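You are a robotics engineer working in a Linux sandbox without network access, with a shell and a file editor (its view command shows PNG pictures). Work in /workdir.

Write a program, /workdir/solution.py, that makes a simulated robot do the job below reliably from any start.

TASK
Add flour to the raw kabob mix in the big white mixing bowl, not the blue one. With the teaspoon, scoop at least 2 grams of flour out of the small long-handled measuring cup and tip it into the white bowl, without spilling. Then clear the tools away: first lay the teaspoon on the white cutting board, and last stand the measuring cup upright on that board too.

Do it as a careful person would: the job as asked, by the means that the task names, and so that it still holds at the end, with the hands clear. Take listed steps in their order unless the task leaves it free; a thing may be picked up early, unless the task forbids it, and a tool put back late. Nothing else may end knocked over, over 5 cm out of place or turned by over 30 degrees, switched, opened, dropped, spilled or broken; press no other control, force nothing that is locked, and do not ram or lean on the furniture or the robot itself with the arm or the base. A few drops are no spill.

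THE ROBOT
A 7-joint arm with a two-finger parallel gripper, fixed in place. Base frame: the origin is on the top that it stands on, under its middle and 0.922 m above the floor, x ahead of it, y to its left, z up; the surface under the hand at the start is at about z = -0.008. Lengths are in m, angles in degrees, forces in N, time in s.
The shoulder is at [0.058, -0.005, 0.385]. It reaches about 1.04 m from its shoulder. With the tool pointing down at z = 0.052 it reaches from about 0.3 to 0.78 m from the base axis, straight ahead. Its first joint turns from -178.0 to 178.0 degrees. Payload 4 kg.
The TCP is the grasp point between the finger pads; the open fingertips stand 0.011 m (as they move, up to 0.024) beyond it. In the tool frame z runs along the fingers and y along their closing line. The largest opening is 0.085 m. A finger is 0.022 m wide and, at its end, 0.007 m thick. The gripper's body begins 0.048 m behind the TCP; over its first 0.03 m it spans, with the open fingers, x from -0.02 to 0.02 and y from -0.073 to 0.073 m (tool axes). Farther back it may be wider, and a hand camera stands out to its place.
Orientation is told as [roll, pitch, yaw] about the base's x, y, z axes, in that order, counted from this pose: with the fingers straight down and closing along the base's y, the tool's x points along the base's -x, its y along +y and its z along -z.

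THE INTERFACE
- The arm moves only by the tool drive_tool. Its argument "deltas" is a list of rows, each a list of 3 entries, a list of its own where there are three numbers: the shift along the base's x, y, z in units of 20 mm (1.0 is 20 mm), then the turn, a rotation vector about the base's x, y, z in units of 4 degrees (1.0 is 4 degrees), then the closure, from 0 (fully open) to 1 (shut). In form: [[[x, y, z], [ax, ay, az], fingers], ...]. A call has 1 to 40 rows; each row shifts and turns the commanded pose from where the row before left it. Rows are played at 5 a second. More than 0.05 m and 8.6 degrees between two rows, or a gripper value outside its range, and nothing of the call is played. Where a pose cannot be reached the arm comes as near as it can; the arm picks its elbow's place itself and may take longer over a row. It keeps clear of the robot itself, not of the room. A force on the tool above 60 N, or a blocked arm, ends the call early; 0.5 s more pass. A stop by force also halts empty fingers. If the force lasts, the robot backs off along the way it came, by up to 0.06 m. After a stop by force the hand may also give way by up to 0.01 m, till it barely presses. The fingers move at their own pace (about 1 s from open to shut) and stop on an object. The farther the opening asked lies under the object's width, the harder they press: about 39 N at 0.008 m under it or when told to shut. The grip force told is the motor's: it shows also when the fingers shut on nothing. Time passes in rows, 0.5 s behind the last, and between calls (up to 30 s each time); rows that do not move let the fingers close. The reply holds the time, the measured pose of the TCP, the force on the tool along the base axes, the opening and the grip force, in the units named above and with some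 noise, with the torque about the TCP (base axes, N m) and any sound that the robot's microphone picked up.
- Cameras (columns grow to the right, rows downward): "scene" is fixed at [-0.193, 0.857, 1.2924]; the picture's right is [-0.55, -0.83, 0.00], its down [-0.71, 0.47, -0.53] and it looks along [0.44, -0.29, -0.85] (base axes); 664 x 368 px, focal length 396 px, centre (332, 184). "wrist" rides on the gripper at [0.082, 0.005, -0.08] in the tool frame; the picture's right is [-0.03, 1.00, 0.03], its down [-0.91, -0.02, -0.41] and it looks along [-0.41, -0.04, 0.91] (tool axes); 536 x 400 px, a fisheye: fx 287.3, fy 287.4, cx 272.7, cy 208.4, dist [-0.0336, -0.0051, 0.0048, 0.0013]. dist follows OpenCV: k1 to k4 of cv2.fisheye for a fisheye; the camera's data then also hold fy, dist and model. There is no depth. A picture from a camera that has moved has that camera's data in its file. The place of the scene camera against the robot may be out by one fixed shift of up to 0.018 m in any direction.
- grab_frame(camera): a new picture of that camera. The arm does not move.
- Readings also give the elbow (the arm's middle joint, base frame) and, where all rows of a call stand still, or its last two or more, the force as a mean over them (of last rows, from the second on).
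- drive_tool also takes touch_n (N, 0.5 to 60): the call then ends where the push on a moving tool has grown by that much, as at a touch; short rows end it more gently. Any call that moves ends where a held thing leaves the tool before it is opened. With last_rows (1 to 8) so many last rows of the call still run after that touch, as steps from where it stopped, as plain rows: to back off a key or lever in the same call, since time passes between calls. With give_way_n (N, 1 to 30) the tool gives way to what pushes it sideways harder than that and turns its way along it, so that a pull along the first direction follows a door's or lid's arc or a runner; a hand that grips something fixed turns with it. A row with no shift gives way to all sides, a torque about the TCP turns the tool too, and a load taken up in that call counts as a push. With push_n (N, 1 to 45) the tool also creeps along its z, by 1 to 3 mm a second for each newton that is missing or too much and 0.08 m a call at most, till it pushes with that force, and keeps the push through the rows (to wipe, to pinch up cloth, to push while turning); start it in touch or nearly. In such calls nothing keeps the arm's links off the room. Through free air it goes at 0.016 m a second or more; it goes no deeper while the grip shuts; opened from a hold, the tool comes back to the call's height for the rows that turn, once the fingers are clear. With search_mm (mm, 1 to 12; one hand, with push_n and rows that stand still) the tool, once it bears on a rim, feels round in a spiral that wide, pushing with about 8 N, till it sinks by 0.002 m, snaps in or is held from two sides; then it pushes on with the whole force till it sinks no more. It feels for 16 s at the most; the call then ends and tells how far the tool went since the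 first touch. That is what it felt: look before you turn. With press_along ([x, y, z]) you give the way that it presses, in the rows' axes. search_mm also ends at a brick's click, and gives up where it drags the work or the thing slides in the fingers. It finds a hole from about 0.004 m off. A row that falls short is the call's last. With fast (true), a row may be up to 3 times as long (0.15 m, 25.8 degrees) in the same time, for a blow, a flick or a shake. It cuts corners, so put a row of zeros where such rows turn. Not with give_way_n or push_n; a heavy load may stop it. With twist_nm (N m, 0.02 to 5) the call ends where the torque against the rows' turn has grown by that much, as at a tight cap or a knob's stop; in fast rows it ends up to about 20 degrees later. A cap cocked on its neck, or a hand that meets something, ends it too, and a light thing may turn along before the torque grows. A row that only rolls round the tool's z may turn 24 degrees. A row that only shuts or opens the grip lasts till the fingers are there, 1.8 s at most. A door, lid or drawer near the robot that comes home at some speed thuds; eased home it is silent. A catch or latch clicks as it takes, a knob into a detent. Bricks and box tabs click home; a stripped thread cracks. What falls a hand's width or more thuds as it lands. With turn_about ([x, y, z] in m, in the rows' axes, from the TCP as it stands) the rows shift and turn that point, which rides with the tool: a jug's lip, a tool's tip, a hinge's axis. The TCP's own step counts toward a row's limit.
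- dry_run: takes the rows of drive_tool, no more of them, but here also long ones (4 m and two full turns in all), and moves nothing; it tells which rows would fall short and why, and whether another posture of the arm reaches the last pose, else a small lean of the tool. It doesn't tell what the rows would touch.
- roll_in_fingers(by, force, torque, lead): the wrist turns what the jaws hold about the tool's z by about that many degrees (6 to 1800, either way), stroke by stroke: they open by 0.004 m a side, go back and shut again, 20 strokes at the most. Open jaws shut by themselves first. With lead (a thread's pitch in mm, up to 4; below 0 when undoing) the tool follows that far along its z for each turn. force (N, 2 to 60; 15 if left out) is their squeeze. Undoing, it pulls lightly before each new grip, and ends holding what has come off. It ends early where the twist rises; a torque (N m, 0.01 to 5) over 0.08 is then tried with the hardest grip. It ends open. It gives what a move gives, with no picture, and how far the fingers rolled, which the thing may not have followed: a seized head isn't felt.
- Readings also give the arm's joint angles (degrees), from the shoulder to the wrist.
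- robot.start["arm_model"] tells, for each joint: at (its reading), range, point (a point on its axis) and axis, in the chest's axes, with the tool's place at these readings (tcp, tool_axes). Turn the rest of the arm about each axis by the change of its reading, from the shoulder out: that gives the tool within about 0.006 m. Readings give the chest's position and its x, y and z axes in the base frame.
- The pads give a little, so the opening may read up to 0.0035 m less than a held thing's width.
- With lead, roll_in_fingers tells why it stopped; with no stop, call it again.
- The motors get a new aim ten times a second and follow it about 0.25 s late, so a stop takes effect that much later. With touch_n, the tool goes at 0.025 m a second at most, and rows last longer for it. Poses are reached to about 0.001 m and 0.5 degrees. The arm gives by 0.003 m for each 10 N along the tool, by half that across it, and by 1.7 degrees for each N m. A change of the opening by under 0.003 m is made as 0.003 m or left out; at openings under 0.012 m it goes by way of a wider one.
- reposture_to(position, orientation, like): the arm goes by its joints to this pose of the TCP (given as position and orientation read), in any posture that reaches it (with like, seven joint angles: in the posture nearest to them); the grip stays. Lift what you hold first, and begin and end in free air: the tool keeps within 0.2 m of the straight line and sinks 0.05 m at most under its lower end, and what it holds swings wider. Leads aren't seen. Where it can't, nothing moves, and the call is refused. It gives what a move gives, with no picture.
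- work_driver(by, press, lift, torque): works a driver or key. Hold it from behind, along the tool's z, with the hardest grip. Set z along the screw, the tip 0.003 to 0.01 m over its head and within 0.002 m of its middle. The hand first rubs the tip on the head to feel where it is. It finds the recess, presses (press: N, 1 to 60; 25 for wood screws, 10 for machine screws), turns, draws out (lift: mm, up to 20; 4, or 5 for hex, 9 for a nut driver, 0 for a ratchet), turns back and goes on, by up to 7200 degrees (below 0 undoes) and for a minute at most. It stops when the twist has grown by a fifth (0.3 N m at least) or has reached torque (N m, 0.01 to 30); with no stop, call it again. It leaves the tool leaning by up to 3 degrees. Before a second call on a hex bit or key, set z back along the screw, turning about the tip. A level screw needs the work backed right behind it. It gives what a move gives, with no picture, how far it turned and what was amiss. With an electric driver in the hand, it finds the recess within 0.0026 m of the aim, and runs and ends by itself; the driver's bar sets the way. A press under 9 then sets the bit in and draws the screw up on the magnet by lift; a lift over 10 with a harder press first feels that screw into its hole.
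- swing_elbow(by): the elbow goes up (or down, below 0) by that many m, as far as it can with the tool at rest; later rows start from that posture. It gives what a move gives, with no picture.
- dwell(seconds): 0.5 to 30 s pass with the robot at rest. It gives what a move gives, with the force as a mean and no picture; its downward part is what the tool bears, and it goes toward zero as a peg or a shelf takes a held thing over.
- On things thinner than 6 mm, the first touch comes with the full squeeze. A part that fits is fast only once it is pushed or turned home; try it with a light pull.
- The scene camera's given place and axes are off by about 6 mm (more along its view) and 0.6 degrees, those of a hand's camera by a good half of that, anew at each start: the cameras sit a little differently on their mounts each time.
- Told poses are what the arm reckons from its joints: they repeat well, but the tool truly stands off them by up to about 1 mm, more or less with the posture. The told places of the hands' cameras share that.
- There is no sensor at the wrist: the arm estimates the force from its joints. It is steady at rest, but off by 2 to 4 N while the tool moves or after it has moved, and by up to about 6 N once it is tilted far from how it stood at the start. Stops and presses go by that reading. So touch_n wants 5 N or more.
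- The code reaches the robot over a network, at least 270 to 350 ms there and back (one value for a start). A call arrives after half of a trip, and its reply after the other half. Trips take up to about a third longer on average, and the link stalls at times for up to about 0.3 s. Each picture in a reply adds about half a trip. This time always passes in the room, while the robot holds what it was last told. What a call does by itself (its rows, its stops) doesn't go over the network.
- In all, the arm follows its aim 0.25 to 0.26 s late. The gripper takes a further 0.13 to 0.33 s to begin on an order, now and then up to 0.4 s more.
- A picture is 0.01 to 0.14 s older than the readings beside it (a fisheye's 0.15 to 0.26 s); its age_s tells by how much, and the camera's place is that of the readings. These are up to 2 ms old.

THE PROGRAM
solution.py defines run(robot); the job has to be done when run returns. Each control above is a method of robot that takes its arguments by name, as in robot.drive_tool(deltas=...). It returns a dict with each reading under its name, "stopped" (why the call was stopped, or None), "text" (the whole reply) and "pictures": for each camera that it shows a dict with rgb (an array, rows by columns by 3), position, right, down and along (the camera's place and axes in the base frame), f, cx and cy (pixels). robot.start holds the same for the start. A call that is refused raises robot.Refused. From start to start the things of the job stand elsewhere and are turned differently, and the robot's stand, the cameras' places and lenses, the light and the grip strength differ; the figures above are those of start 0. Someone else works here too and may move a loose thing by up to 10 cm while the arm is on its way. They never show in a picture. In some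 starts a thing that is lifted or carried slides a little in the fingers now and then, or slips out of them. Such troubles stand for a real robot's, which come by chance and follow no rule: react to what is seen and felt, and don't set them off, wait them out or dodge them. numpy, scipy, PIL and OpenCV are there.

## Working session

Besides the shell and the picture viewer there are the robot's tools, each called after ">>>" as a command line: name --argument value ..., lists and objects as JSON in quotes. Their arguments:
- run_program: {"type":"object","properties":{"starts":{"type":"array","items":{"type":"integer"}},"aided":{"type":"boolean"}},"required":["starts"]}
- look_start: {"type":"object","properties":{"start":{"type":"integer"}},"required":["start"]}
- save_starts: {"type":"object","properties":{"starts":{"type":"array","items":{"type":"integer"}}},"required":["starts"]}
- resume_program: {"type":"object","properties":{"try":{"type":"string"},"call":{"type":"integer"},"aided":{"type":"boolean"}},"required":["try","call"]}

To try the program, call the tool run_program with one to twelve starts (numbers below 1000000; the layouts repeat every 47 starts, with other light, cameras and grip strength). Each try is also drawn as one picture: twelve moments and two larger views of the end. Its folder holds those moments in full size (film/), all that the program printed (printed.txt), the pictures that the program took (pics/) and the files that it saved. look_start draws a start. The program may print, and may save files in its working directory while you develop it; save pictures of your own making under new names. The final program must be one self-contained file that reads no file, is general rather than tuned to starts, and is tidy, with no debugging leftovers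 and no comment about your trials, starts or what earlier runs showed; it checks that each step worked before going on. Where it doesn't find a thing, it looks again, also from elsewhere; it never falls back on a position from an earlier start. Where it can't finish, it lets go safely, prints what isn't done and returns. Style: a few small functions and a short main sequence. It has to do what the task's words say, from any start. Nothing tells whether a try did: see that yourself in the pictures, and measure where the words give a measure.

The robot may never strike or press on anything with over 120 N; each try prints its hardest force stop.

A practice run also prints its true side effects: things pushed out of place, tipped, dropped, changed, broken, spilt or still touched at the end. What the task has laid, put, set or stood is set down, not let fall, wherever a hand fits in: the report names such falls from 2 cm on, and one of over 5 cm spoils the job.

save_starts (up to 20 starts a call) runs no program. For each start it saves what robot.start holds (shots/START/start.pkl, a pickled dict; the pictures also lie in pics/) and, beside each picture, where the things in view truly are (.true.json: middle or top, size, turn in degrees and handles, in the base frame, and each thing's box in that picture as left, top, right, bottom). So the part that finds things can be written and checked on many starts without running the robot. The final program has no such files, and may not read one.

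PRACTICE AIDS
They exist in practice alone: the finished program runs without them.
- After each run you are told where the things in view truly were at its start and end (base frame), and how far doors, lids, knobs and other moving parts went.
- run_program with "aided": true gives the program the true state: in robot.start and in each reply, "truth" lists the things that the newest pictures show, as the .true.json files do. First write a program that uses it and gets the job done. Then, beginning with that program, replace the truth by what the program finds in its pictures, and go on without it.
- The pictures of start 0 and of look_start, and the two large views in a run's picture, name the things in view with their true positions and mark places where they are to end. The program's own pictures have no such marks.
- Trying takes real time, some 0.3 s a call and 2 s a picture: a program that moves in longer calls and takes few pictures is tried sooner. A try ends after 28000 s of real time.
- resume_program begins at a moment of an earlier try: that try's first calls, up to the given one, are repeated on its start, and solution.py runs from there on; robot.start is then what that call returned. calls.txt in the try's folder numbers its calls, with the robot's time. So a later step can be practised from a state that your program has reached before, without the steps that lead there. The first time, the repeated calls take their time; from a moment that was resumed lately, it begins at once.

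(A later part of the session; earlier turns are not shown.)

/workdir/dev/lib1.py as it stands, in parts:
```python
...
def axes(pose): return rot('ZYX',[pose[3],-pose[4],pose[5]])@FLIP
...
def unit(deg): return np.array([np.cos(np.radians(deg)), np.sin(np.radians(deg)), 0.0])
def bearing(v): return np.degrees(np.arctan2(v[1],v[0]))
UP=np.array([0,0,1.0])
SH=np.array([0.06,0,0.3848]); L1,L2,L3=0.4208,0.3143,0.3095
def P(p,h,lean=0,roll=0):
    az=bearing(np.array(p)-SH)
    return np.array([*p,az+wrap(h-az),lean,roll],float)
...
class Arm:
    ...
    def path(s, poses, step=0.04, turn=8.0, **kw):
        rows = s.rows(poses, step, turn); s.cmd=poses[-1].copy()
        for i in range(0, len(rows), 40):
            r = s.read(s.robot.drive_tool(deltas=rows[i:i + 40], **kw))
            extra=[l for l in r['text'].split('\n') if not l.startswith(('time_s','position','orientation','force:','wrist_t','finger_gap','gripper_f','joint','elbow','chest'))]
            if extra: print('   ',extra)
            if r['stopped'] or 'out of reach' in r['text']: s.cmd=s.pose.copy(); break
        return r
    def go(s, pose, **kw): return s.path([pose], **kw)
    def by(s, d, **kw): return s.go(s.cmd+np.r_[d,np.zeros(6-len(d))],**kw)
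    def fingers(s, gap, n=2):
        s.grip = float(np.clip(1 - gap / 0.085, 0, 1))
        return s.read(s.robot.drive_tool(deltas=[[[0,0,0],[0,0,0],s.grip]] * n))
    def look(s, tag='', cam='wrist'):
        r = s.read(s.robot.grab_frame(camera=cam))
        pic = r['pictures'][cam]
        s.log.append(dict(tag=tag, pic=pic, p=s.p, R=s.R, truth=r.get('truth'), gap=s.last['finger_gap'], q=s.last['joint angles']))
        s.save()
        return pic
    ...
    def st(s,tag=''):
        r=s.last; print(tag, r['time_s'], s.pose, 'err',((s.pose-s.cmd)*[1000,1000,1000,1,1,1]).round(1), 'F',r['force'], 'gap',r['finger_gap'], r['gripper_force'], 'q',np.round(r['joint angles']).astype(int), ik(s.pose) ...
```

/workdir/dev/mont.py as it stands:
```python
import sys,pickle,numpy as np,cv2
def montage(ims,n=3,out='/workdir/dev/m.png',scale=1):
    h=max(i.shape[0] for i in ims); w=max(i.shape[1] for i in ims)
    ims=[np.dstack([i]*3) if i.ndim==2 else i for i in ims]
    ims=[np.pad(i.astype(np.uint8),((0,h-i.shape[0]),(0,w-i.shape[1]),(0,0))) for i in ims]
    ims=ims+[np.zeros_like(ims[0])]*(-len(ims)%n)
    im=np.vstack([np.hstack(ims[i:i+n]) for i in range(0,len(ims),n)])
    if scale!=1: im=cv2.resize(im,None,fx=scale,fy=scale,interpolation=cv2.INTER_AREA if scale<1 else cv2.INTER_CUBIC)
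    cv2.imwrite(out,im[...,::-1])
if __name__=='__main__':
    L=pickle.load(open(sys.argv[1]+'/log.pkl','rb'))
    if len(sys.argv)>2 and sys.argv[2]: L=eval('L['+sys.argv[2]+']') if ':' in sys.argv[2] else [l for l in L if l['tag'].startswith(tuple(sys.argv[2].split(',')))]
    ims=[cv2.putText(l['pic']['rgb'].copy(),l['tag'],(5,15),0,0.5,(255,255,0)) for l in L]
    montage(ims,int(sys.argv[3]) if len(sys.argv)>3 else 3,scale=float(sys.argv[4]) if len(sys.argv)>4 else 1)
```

View /workdir/dev/m.png

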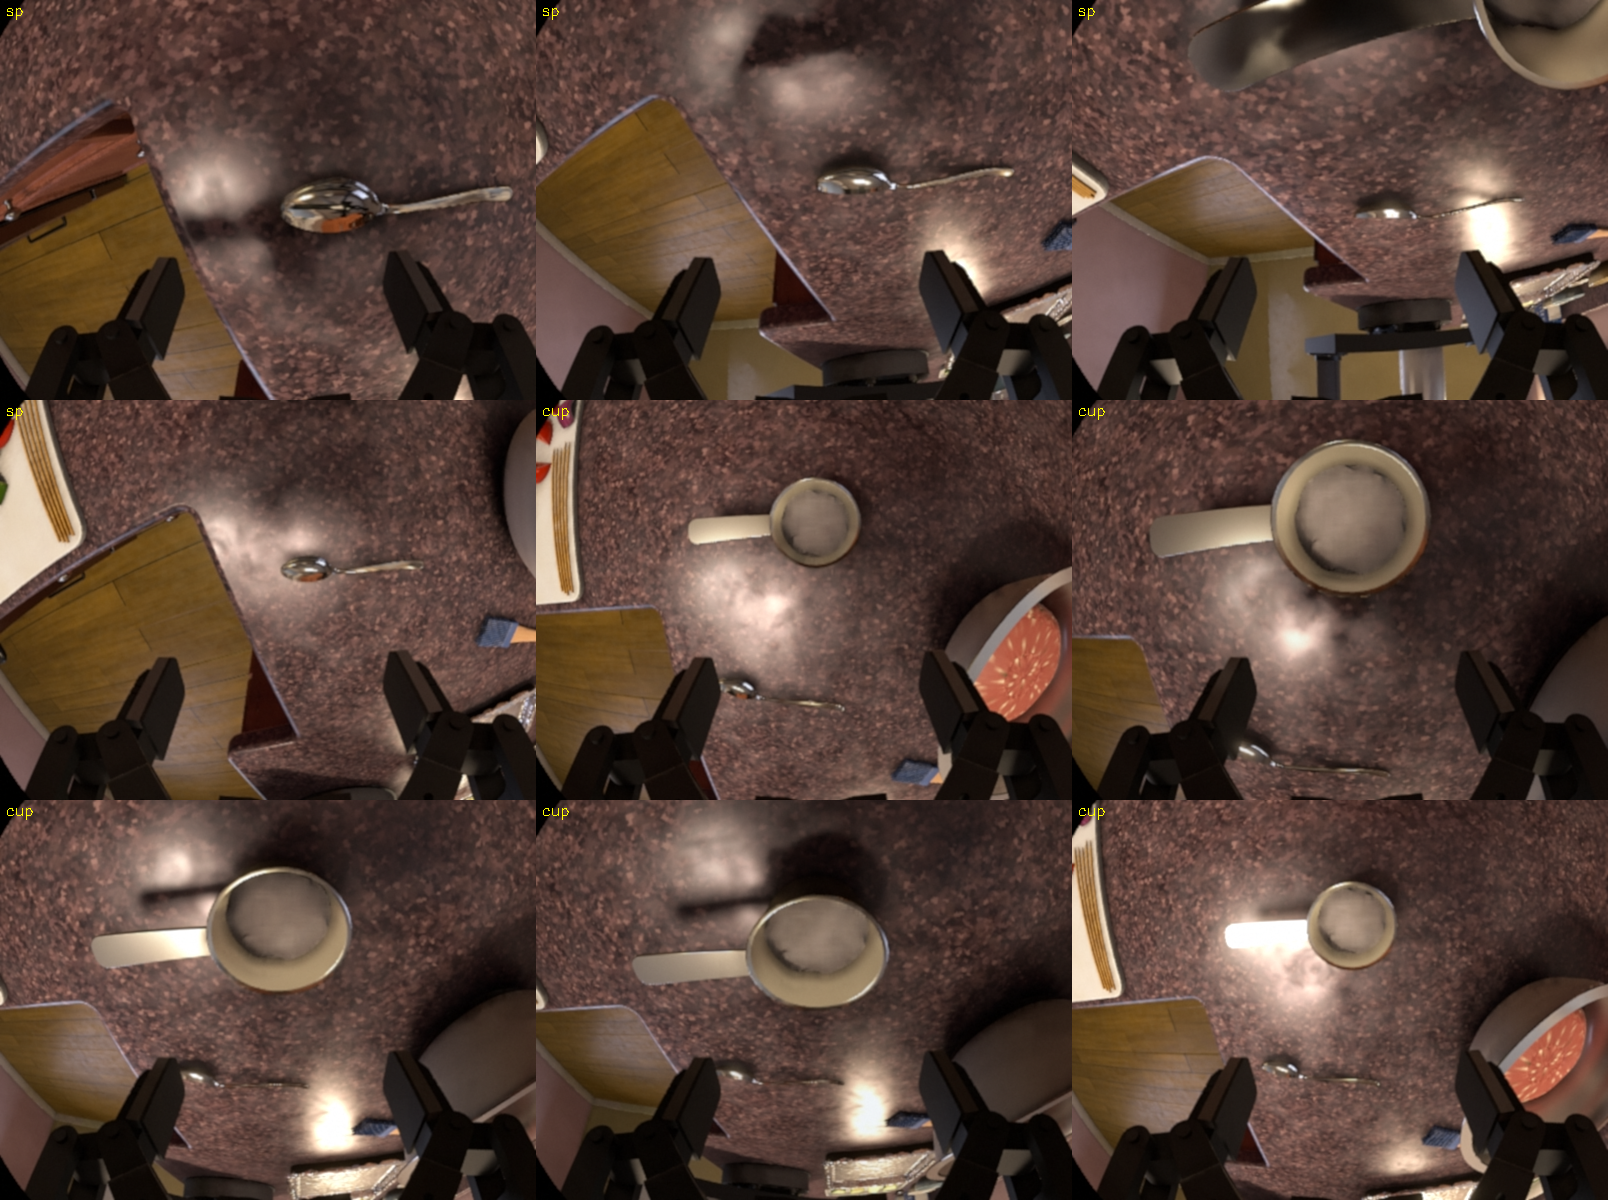

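```bash
cd /workdir && cat > dev/vis.py <<'E'
import numpy as np, cv2, pickle,sys
sys.path.insert(0,'/workdir/dev')
from lib1 import *
from mont import montage
from scipy.optimize import least_squares
def cam_axes(pic):
    u,_,v=np.linalg.svd(np.array([pic['right'],pic['down'],pic['along']]).T); return u@v
def project(pic,pts):
    c=(np.asarray(pts)-pic['position'])@cam_axes(pic)
    r=np.hypot(c[...,0],c[...,1])+1e-12; t=np.arctan2(r,c[...,2])
    if 'dist' in pic: d=t*np.polyval([*pic['dist'][::-1],1],t*t)
    else: d=np.tan(np.minimum(t,1.5))
    return c[...,:2]*(d/r)[...,None]*[pic['f'],pic.get('fy',pic['f'])]+[pic['cx'],pic['cy']]
def rays(pic,px):
    m=(np.asarray(px,float)-[pic['cx'],pic['cy']])/[pic['f'],pic.get('fy',pic['f'])]
    d=np.linalg.norm(m,axis=-1,keepdims=True)+1e-12
    if 'dist' in pic:
        t=d
        for _ in range(6): t=d/np.polyval([*pic['dist'][::-1],1],t*t)
    else: t=np.arctan(d)
    return np.concatenate([m/d*np.sin(t),np.cos(t)],-1)@cam_axes(pic).T
def on_plane(pic,px,z):
    r=rays(pic,px); return pic['position']+r*((z-pic['position'][2])/r[...,2:])
def corrected(pic,x):
    A=cam_axes(pic); B=A@Rot.from_rotvec(x[3:6]).as_matrix()
    return dict(pic,position=pic['position']+A@x[:3],right=B[:,0],down=B[:,1],along=B[:,2])
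def grid(c,h,size,res):
    u=np.arange(-size[0]/2,size[0]/2,res); v=np.arange(-size[1]/2,size[1]/2,res)
    return np.asarray(c)+u[None,:,None]*unit(h)-v[:,None,None]*unit(h+90)
def sample(pic,pts):
    return cv2.remap(pic['rgb'],project(pic,pts).astype(np.float32),None,cv2.INTER_CUBIC)
def calibrate(pics,c,z0=None,verbose=True):
    g=grid(c,0,(0.5,0.5),0.0008); sift=cv2.SIFT_create(3000,contrastThreshold=0.01); F=[]
    for p in pics:
        k,d=sift.detectAndCompute(cv2.cvtColor(sample(p,g),cv2.COLOR_RGB2GRAY),None)
        xy=np.array([q.pt for q in k]); F.append((project(p,g[0,0]+xy[:,:1]*(g[0,1]-g[0,0])+xy[:,1:]*(g[1,0]-g[0,0])),d,xy))
    M=[]
    for i in range(len(pics)):
        for j in range(i):
            m=np.array([(a.queryIdx,a.trainIdx) for a,b in cv2.BFMatcher().knnMatch(F[i][1],F[j][1],k=2) if a.distance<0.75*b.distance and np.linalg.norm(F[i][2][a.queryIdx]-F[j][2][a.trainIdx])<25]).reshape(-1,2)
            if len(m)>10: M.append((i,j,F[i][0][m[:,0]],F[j][0][m[:,1]]))
    def res(x):
        Q=[corrected(p,x) for p in pics]
        return np.concatenate([(on_plane(Q[i],a,x[6])-on_plane(Q[j],b,x[6]))[:,:2].ravel()*1000 for i,j,a,b in M])
    s=least_squares(res,np.r_[np.zeros(6),c[2]],loss='soft_l1',f_scale=0.5,x_scale=0.003)
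    s=least_squares(res,s.x,loss='cauchy',f_scale=0.4,x_scale=0.003)
    if verbose: print(len(s.fun)//2,'med',np.median(abs(s.fun)),s.x*1000)
    return s.x
def tri(pics,pxs):
    A=np.zeros((3,3));b=np.zeros(3)
    for p,q in zip(pics,pxs):
        r=rays(p,q); M=np.eye(3)-np.outer(r,r); A+=M; b+=M@p['position']
    return np.linalg.solve(A,b)
E
cat > dev/t1.py <<'E'
from vis import *
L=pickle.load(open('../runs/005_start32/log.pkl','rb'))
pics=[l['pic'] for l in L]
x=calibrate([pics[i] for i in (0,1,2,4,5,7,9,10)],[0.52,0.28,0])
Q=[corrected(p,x) for p in pics]
pickle.dump((Q,x),open('q32.pkl','wb'))
z0=x[6]
ims=[]
c=np.array([0.454,0.244,z0])
def ticks(im):
    im=im.copy()
    im[::50,::5]=(0,255,255); im[::5,::50]=(0,255,255); return im
ims.append(ticks(sample(Q[1],grid(c+UP*0.008,114,(0.18,0.06),0.0002))))
ims.append(ticks(sample(Q[10],grid(c+UP*0.008,114,(0.18,0.06),0.0002))))
u=np.arange(-0.09,0.09,0.0002); v=np.arange(0.04,-0.02,-0.0002)
for i in (2,3,7,8): ims.append(ticks(sample(Q[i],c+u[None,:,None]*unit(114)+v[:,None,None]*UP)))
montage(ims,2)
E
cd dev; time python3 t1.py
```

```text
10231 med 0.3081207042261447 [ 1.8722  5.2795  0.5702  2.9973 -3.2203 -2.1292 -2.3819]
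real	0m4.499s
user	0m7.427s
sys	0m0.220s
```

View /workdir/dev/m.png

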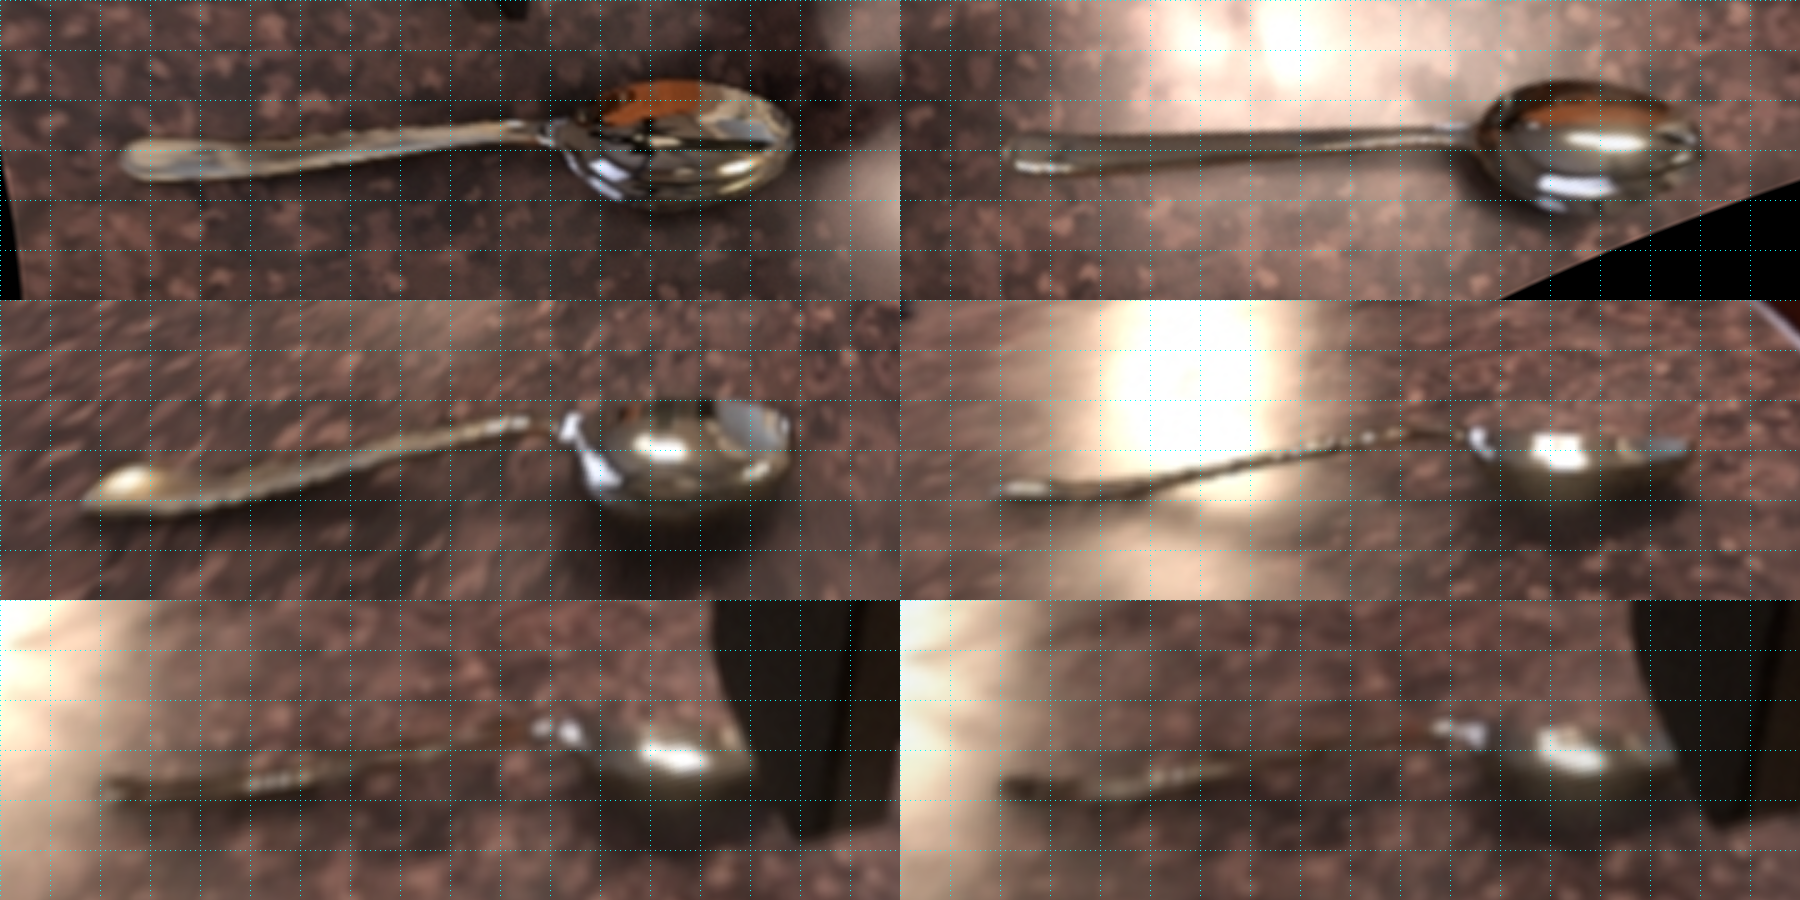

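```bash
cd /workdir && cat > dev/t2.py <<'E'
from vis import *
Q,x=pickle.load(open('q32.pkl','rb'))
z0=x[6]
c=np.array([0.593,0.351,z0])-0.0345*unit(130)
def ticks(im):
    im=im.copy()
    im[::40,::5]=(0,255,255); im[::5,::40]=(0,255,255); return im
ims=[]
for z in (0.043,0.016):
  for i in (6,8,10):
    ims.append(ticks(sample(Q[i],grid(c+UP*z+0.03*unit(130),130,(0.16,0.1),0.00025))))
u=np.arange(-0.05,0.11,0.00025); v=np.arange(0.08,-0.02,-0.00025)
for i in (0,8,10): ims.append(ticks(sample(Q[i],c+u[None,:,None]*unit(bearing(c-Q[i]['position'])+90)+v[:,None,None]*UP)))
montage(ims,3)
E
cd dev; python3 t2.py
```

```text
(no output)
```

View /workdir/dev/m.png

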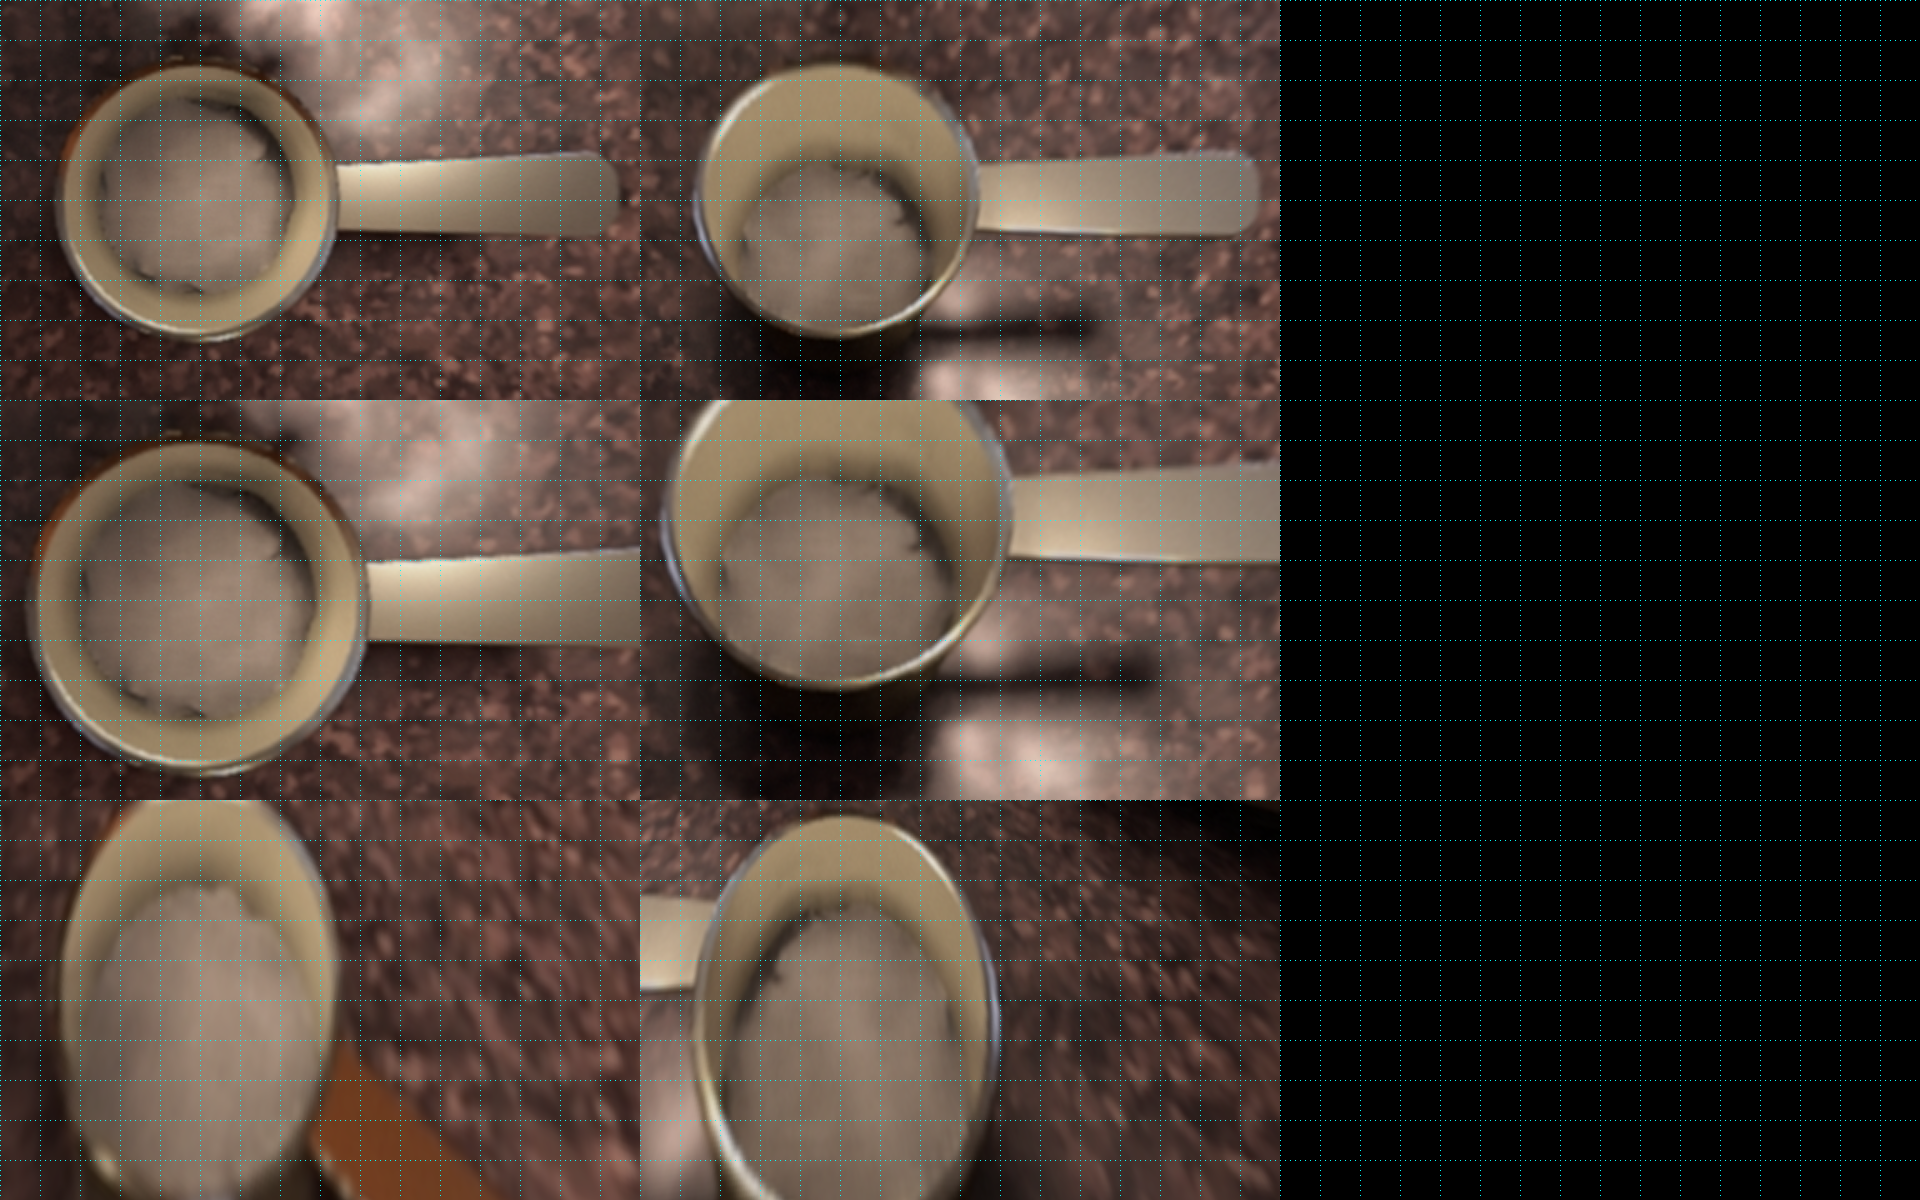

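```bash
cd /workdir && cat dev/lib1.py > solution.py; cat >> solution.py <<'E'
def run(robot):
    a=Arm(robot)
    LEAN=32
    for k in range(2):
        sp=a.T['teaspoon']
        a.go(P(np.array(sp['centre'])+UP*0.1-0.03*unit(sp['yaw']),sp['yaw'],LEAN)); a.look('pre')
    sp=a.T['teaspoon']; z0=sp['foot_top_z'][0]; c=np.r_[sp['centre'][:2],z0]; u=unit(sp['yaw'])
    R=axes(P(c,sp['yaw'],LEAN))
    g=P(c-0.030*u+UP*0.0008-R@[-0.011,0,0.0235],sp['yaw'],LEAN)
    a.fingers(0.03); a.go(g+[0,0,0.015,0,0,0]); a.go(g,step=0.003,touch_n=7); a.st('down'); a.look('down')
    a.fingers(0); a.st('shut'); a.look('shut')
    tip=a.R.T@(c+0.07*u+0.011*UP-a.p); print('tip',tip)
    a.by([0,0,0.1],step=0.02); a.st('up'); a.look('up')
    cup=a.T['measuring cup of flour']; cc=np.r_[cup['centre'][:2],z0]-0.0345*unit(cup['yaw'])
    h=bearing(cc-SH)+75
    def at(p,h,pitch,roll=0):
        q=P(p,h,LEAN-pitch,roll); q[:3]-=axes(q)@tip; return q
    W=lambda x,z,p: at(cc+unit(h)*x/1000+UP*z/1000,h,p)
    a.go(W(-1,90,56)); a.look('over'); a.st('over')
    a.go(W(-2,25,56),step=0.01); a.look('s0')
    a.go(W(1,5,56),step=0.003); a.look('s1'); a.st('s1')
    a.path([W(10,5,48),W(21,6,39)],step=0.004,turn=2); a.look('s2'); a.st('s2')
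    a.path([W(25,15,30)],step=0.003,turn=2); a.look('s3')
    a.path([W(27,30,17),W(28,48,2),W(28,70,0)],step=0.003,turn=2); a.look('s4'); a.st('s4')
    print(a.log[-1]['truth'][:4])
    b=a.T['mixing bowl']; bc=np.r_[b['centre'][:2],z0]; hb=bearing(bc-SH)+45
    a.by([0,0,0.09],step=0.01)
    a.go(at(bc+UP*0.16,hb,0),step=0.015,turn=3); a.look('carry')
    a.go(at(bc+UP*0.13,hb,20),step=0.01,turn=3); a.look('20')
    a.go(at(bc+UP*0.10,hb,40),step=0.01,turn=3); a.look('40')
    a.go(at(bc+UP*0.09,hb,55),step=0.01,turn=3); a.look('55');a.st()
    a.go(at(bc+UP*0.09,hb,70),step=0.01,turn=3); a.look('70');a.st()
    a.go(at(bc+UP*0.17,hb,10),step=0.02); a.look('end')
    print(a.log[-1]['truth'])
E
```

```text
(no output)
```

>>> run_program --starts '[32]' --aided true

```text
start 32: the program ran to its end; ended at 57 s after 37 calls; force stops 0; side effects: teaspoon is still touched; picture: runs/006_start32/film.png
truly, at the start (base frame, m): teaspoon middle [0.463, 0.322, 0.005], turned 114.0 degrees; measuring cup of flour middle [0.593, 0.351, 0.02], turned 130.0 degrees; mixing bowl middle [0.639, 0.066, 0.055], turned 24.0 degrees; cutting board middle [0.375, 0.768, 0.003], turned -48.0 degrees; bamboo skewer middle [0.447, 0.585, 0.01], turned 42.0 degrees; bamboo skewer middle [0.444, 0.592, 0.01], turned 43.0 degrees; bamboo skewer middle [0.458, 0.577, 0.01], turned 40.0 degrees; bamboo skewer middle [0.442, 0.6, 0.01], turned 44.0 degrees; bamboo skewer middle [0.456, 0.584, 0.01], turned 41.0 degrees; piece of green pepper middle [0.41, 0.673, 0.02], turned -110.0 degrees
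truly, at the end (base frame, m): teaspoon middle [0.594, 0.01, 0.174], turned 52.0 degrees; measuring cup of flour middle [0.593, 0.351, 0.02], turned 130.0 degrees; mixing bowl middle [0.639, 0.066, 0.055], turned 23.0 degrees; cutting board middle [0.375, 0.768, 0.003], turned -48.0 degrees; raw kabob mix middle [0.639, 0.066, 0.023]; pastry brush middle [0.477, -0.046, 0.004], turned 105.0 degrees; pillar candle middle [0.721, -0.173, 0.373], turned -12.0 degrees; potted orchid middle [0.874, -0.056, 0.507], turned -48.0 degrees; spare baking sheet middle [0.219, -0.17, 0.01], turned -48.0 degrees
 [  6  67  -5  64 -32  58 116] [  9  67   0  64 -38  60 119]
[{'name': 'teaspoon', 'centre': [0.626, 0.284, 0.063], 'size': [0.14, 0.029, 0.014], 'yaw': 105.0, 'tilt': 3, 'foot_top_z': [0.054, 0.072], 'handles': [[0.631, 0.265, 0.062]]}, {'name': 'measuring cup of flour', 'centre': [0.593, 0.351, 0.02], 'size': [0.14, 0.071, 0.044], 'yaw': 130.0, 'tilt': 0, 'foot_top_z': [-0.002, 0.042]}, {'name': 'mixing bowl', 'centre': [0.639, 0.066, 0.055], 'size': [0.252, 0.252, 0.115], 'yaw': 23.0, 'tilt': 0, 'foot_top_z': [-0.002, 0.113]}, {'name': 'cutting board', 'centre': [0.375, 0.768, 0.003], 'size': [0.419, 0.341, 0.011], 'yaw': -48.0, 'tilt': 0, 'foot_top_z': [-0.002, 0.009]}]
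 51.1 [  0.6103   0.0311   0.1783  51.5    -22.8      0.1   ] err [ 0.3  1.4 -2.4 -0.   0.2  0.1] F [0.4, -0.7, -3.4] gap 0.0075 64.3 q [ 25  61  34  60 -12  81  52] [11 58  0 59 15 81 36]
 53.4 [  0.6256   0.0508   0.1878  51.7    -38.2      0.2   ] err [-0.3  1.1 -1.7  0.2 -0.2  0.2] F [0.2, -0.5, -1.6] gap 0.0075 64.7 q [ 23  76  36  28  -8 108  47] [ 16  75   0  27  22 110  37]
[{'name': 'teaspoon', 'centre': [0.594, 0.01, 0.174], 'size': [0.14, 0.029, 0.014], 'yaw': 52.0, 'tilt': 11, 'foot_top_z': [0.154, 0.195], 'handles': [[0.582, -0.005, 0.178]]}, {'name': 'measuring cup of flour', 'centre': [0.593, 0.351, 0.02], 'size': [0.14, 0.071, 0.044], 'yaw': 130.0, 'tilt': 0, 'foot_top_z': [-0.002, 0.042]}, {'name': 'mixing bowl', 'centre': [0.639, 0.066, 0.055], 'size': [0.252, 0.252, 0.115], 'yaw': 23.0, 'tilt': 0, 'foot_top_z': [-0.002, 0.113]}, {'name': 'cutting board', 'centre': [0.375, 0.768, 0.003], 'size': [0.419, 0.341, 0.011], 'yaw': -48.0, 'tilt': 0, 'foot_top_z': [-0.002, 0.009]}, {'name': 'raw kabob mix', 'centre': [0.639, 0.066, 0.023], 'corners': [[0.713, 0.086, 0.023], [0.629, 0.145, 0.024], [0.563, 0.044, 0.023], [0.671, -0.006, 0.023]], 'top_z': 0.051}, {'name': 'pastry brush', 'centre': [0.477, -0.046, 0.004], 'size': [0.216, 0.038, 0.012], 'yaw': 105.0, 'tilt': 0, 'foot_top_z': [-0.002, 0.01], 'handles': [[0.487, -0.085, 0.003]]}, {'name': 'pillar candle', 'centre': [0.721, -0.173, 0.373], 'size': [0.073, 0.073, 0.123], 'yaw': -12.0, 'tilt': 0, 'foot_top_z': [0.311, 0.434]}, {'name': 'potted orchid', 'centre': [0.874, -0.056, 0.507], 'size': [0.184, 0.141, 0.392], 'yaw': -48.0, 'tilt': 0, 'foot_top_z': [0.311, 0.703]}, {'name': 'spare baking sheet', 'centre': [0.219, -0.17, 0.01], 'size': [0.231, 0.326, 0.024], 'yaw': -48.0, 'tilt': 0, 'foot_top_z': [-0.002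, 0.022]}]
```

```bash
cd /workdir; R=$(ls -d runs/*|tail -1); cut -c1-700 $R/printed.txt; python3 dev/mont.py $R 2: 4 0.9
```

```text
    ['mean force: [-1.24, 2.3, -2.22]']
down 10.3 [  0.4764   0.2923   0.0237 113.8     32.       0.3   ] err [-0.1  0.6 -0.9 -0.2 -0.   0.3] F [3.0, 0.2, -3.1] gap 0.0299 0.1 q [  9  64 -12  92 -38  36 133] [ 16  63   0  92 -52  42 142]
shut 12.8 [  0.4763   0.2923   0.0241 113.9     32.       0.3   ] err [-0.2  0.6 -0.5 -0.1 -0.   0.3] F [3.0, 0.2, -2.9] gap 0.0075 64.5 q [  9  64 -12  92 -38  36 133] [ 16  63   0  92 -52  42 142]
tip [0.079  0.0001 0.0671]
up 15.3 [  0.4758   0.2924   0.1241 113.9     31.9      0.3   ] err [-0.7  0.7 -0.5 -0.1 -0.1  0.3] F [1.8, 1.3, -2.7] gap 0.0075 65.0 q [ 11  52  -8  94 -37  45 126] [ 17  51   0  95 -44  48 132]
over 18.7 [  0.6268   0.2799   0.1809 105.2    -23.9     -0.2   ] err [-0.4 -0.4 -0.6 -0.1  0.1 -0.2] F [-1.1, 1.0, -3.7] gap 0.0075 64.6 q [48 64 31 50 -5 77 75] [37 63  0 49 23 79 62]
s1 24.2 [  0.6263   0.2823   0.0958 105.2    -23.6     -0.2   ] err [-0.3  0.  -0.7 -0.1  0.4 -0.2] F [1.9, 0.2, -0.3] gap 0.0075 64.7 q [47 71 29 51 -5 69 72] [37 69  0 50 23 71 59]
s2 27.5 [  0.6273   0.2782   0.0801 105.4     -7.       0.2   ] err [-0.8  1.1 -0.2  0.1 -0.   0.2] F [2.4, 1.4, -2.5] gap 0.0075 65.2 q [ 38  66  20  60 -14  59  84] [29 65  0 59  8 58 72]
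s4 35.5 [  0.6346   0.2526   0.0819 105.2     32.1      0.2   ] err [-0.2 -0.  -1.2 -0.1  0.1  0.2] F [1.1, 0.2, -2.1] gap 0.0075 64.6 q [  6  67  -5  64 -32  58 116] [  9  67   0  64 -38  60 119]
[{'name': 'teaspoon', 'centre': [0.626, 0.284, 0.063], 'size': [0.14, 0.029, 0.014], 'yaw': 105.0, 'tilt': 3, 'foot_top_z': [0.054, 0.072], 'handles': [[0.631, 0.265, 0.062]]}, {'name': 'measuring cup of flour', 'centre': [0.593, 0.351, 0.02], 'size': [0.14, 0.071, 0.044], 'yaw': 130.0, 'tilt': 0, 'foot_top_z': [-0.002, 0.042]}, {'name': 'mixing bowl', 'centre': [0.639, 0.066, 0.055], 'size': [0.252, 0.252, 0.115], 'yaw': 23.0, 'tilt': 0, 'foot_top_z': [-0.002, 0.113]}, {'name': 'cutting board', 'centre': [0.375, 0.768, 0.003], 'size': [0.419, 0.341, 0.011], 'yaw': -48.0, 'tilt': 0, 'foot_top_z': [-0.002, 0.009]}]
 51.1 [  0.6103   0.0311   0.1783  51.5    -22.8      0.1   ] err [ 0.3  1.4 -2.4 -0.   0.2  0.1] F [0.4, -0.7, -3.4] gap 0.0075 64.3 q [ 25  61  34  60 -12  81  52] [11 58  0 59 15 81 36]
 53.4 [  0.6256   0.0508   0.1878  51.7    -38.2      0.2   ] err [-0.3  1.1 -1.7  0.2 -0.2  0.2] F [0.2, -0.5, -1.6] gap 0.0075 64.7 q [ 23  76  36  28  -8 108  47] [ 16  75   0  27  22 110  37]
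[{'name': 'teaspoon', 'centre': [0.594, 0.01, 0.174], 'size': [0.14, 0.029, 0.014], 'yaw': 52.0, 'tilt': 11, 'foot_top_z': [0.154, 0.195], 'handles': [[0.582, -0.005, 0.178]]}, {'name': 'measuring cup of flour', 'centre': [0.593, 0.351, 0.02], 'size': [0.14, 0.071, 0.044], 'yaw': 130.0, 'tilt': 0, 'foot_top_z': [-0.002, 0.042]}, {'name': 'mixing bowl', 'centre': [0.639, 0.066, 0.055], 'size': [0.252, 0.252, 0.115], 'yaw': 23.0, 'tilt': 0, 'foot_top_z': [-0.002, 0.113]}, {'name': 'cutting board', 'centre': [0.375, 0.768, 0.003], 'size': [0.419, 0.341, 0.011], 'yaw': -48.0, 'tilt': 0, 'foot_top_z': [-0.002, 0.009]}, {'name': 'raw kabob mix', 'centre': [0.639, 0.066, 0.023], 'corners': [[0.713,
```

View /workdir/dev/m.png

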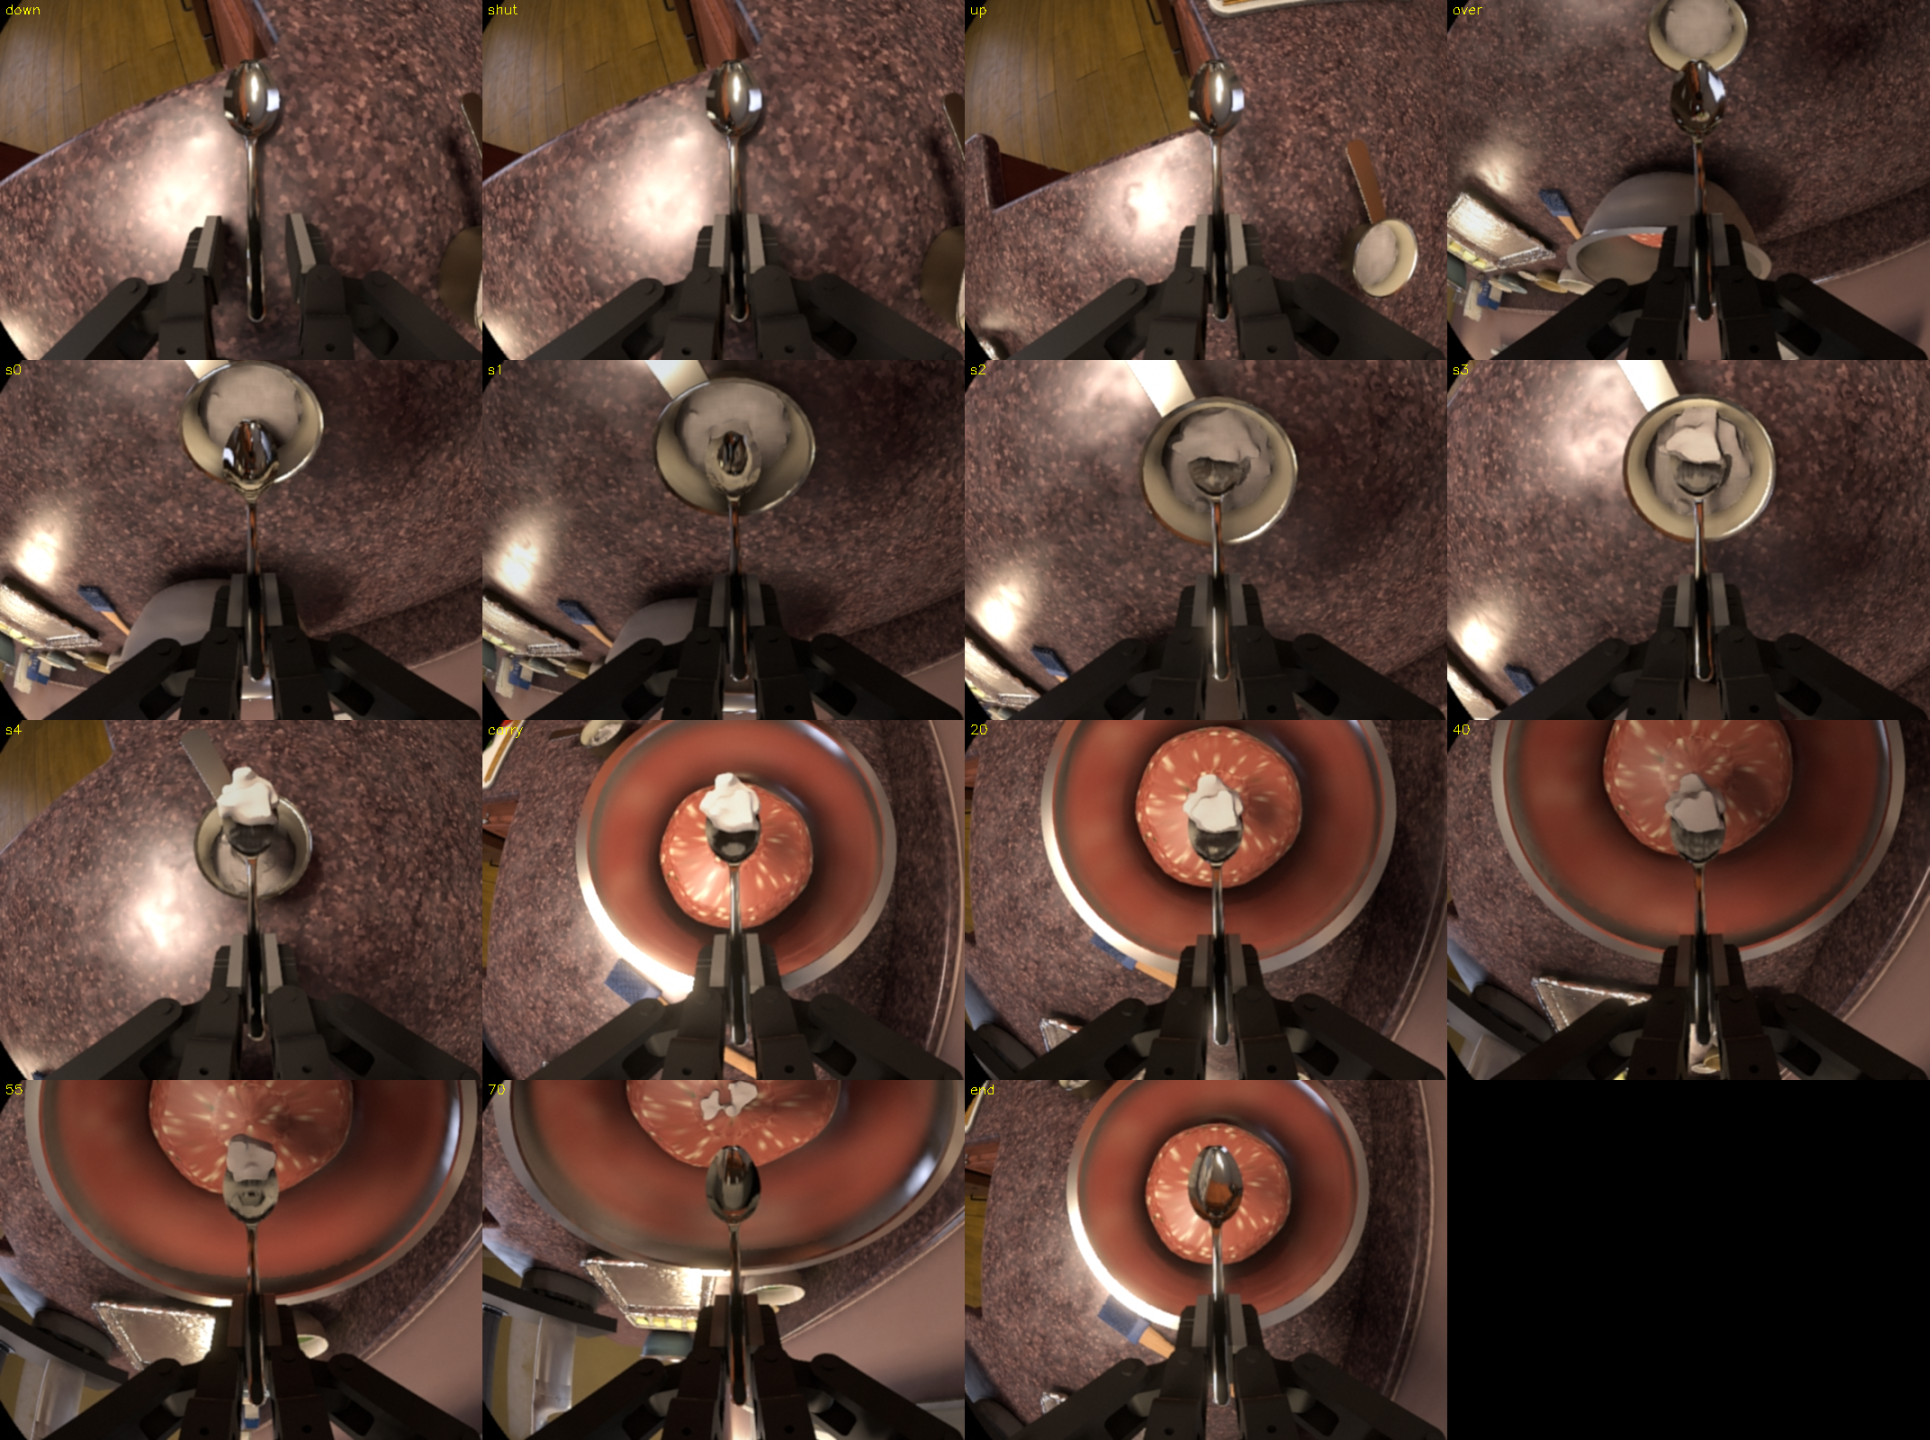

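```bash
cd /workdir && cat runs/006_start32/calls.txt | tr '\n' ';'; cat dev/lib1.py > solution.py; cat >> solution.py <<'E'
def run(robot):
    a=Arm(robot)
    LEAN=32; tip=np.array([0.079,0,0.0671]); z0=-0.002
    def at(p,h,pitch,roll=0):
        q=P(p,h,LEAN-pitch,roll); q[:3]-=axes(q)@tip; return q
    a.look('s4')
    a.go(at([0.5,0.25,0.08],105,0),step=0.01)
    a.go(at([0.5,0.25,0.08],105,-15),turn=3); a.look('-15')
    a.go(at([0.5,0.25,0.10],105,-30),turn=3); a.look('-30')
    a.go(at([0.5,0.25,0.08],105,0),turn=3)
    a.go(at([0.5,0.25,0.05],105,40),step=0.01,turn=3)
    a.go(at([0.5,0.25,0.05],105,75),step=0.01,turn=3)
    a.go(P([0.5,0.22,0.06],105,10)); a.look('end')
    a.go(P([0.54,0.22,0.06],105,10)); a.look('end')
    a.go(P([0.58,0.29,0.11],105,10)); a.look('end')
E
```

```text
1 3.3 s drive_tool;2 3.6 s grab_frame;3 4.8 s drive_tool;4 5.1 s grab_frame;5 7.3 s drive_tool;6 8.5 s drive_tool;7 10.3 s drive_tool;8 10.6 s grab_frame;9 12.8 s drive_tool;10 13.2 s grab_frame;11 15.3 s drive_tool;12 15.6 s grab_frame;13 18.7 s drive_tool;14 19.1 s grab_frame;15 21.4 s drive_tool;16 21.8 s grab_frame;17 24.2 s drive_tool;18 24.5 s grab_frame;19 27.5 s drive_tool;20 27.8 s grab_frame;21 29.8 s drive_tool;22 30.2 s grab_frame;23 35.5 s drive_tool;24 35.9 s grab_frame;25 38.7 s drive_tool;26 43.3 s drive_tool;27 43.6 s grab_frame;28 46.0 s drive_tool;29 46.3 s grab_frame;30 48.7 s drive_tool;31 49.0 s grab_frame;32 51.1 s drive_tool;33 51.4 s grab_frame;34 53.4 s drive_tool;35 53.7 s grab_frame;36 56.6 s drive_tool;37 57.0 s grab_frame;
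```

>>> resume_program --try "006_start32" --call 24 --aided true

```text
start 32: the program ran to its end; ended at 61 s after 15 calls; force stops 0; side effects: spilled 4 ml or g; teaspoon is still touched; something was spilt; picture: runs/007_start32/film.png
truly, at the start (base frame, m): teaspoon middle [0.463, 0.322, 0.005], turned 114.0 degrees; measuring cup of flour middle [0.593, 0.351, 0.02], turned 130.0 degrees; mixing bowl middle [0.639, 0.066, 0.055], turned 24.0 degrees; cutting board middle [0.375, 0.768, 0.003], turned -48.0 degrees; bamboo skewer middle [0.447, 0.585, 0.01], turned 42.0 degrees; bamboo skewer middle [0.444, 0.592, 0.01], turned 43.0 degrees; bamboo skewer middle [0.458, 0.577, 0.01], turned 40.0 degrees; bamboo skewer middle [0.442, 0.6, 0.01], turned 44.0 degrees; bamboo skewer middle [0.456, 0.584, 0.01], turned 41.0 degrees; piece of green pepper middle [0.41, 0.673, 0.02], turned -110.0 degrees
truly, at the end (base frame, m): teaspoon middle [0.575, 0.309, 0.08], turned 105.0 degrees; measuring cup of flour middle [0.593, 0.351, 0.02], turned 130.0 degrees; mixing bowl middle [0.693, 0.001, 0.055], turned 48.0 degrees; cutting board middle [0.375, 0.768, 0.003], turned -48.0 degrees; raw kabob mix middle [0.686, 0.009, 0.024]; bamboo skewer middle [0.458, 0.577, 0.01], turned 40.0 degrees; bamboo skewer middle [0.456, 0.584, 0.01], turned 41.0 degrees; bamboo skewer middle [0.447, 0.585, 0.01], turned 42.0 degrees; bamboo skewer middle [0.444, 0.592, 0.01], turned 43.0 degrees; bamboo skewer middle [0.442, 0.6, 0.01], turned 44.0 degrees; pastry brush middle [0.477, -0.046, 0.004], turned 105.0 degrees; tomato wedge middle [0.468, 0.675, 0.023], turned 112.0 degrees; piece of green pepper middle [0.41, 0.673, 0.02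], turned -110.0 degrees; piece of green pepper middle [0.448, 0.69, 0.02], turned -113.0 degrees; piece of red onion middle [0.605, 0.719, 0.016], turned 32.0 degrees
```

```bash
cd /workdir; R=$(ls -d runs/*|tail -1); python3 dev/mont.py $R 0: 3 1
```

```text
(no output)
```

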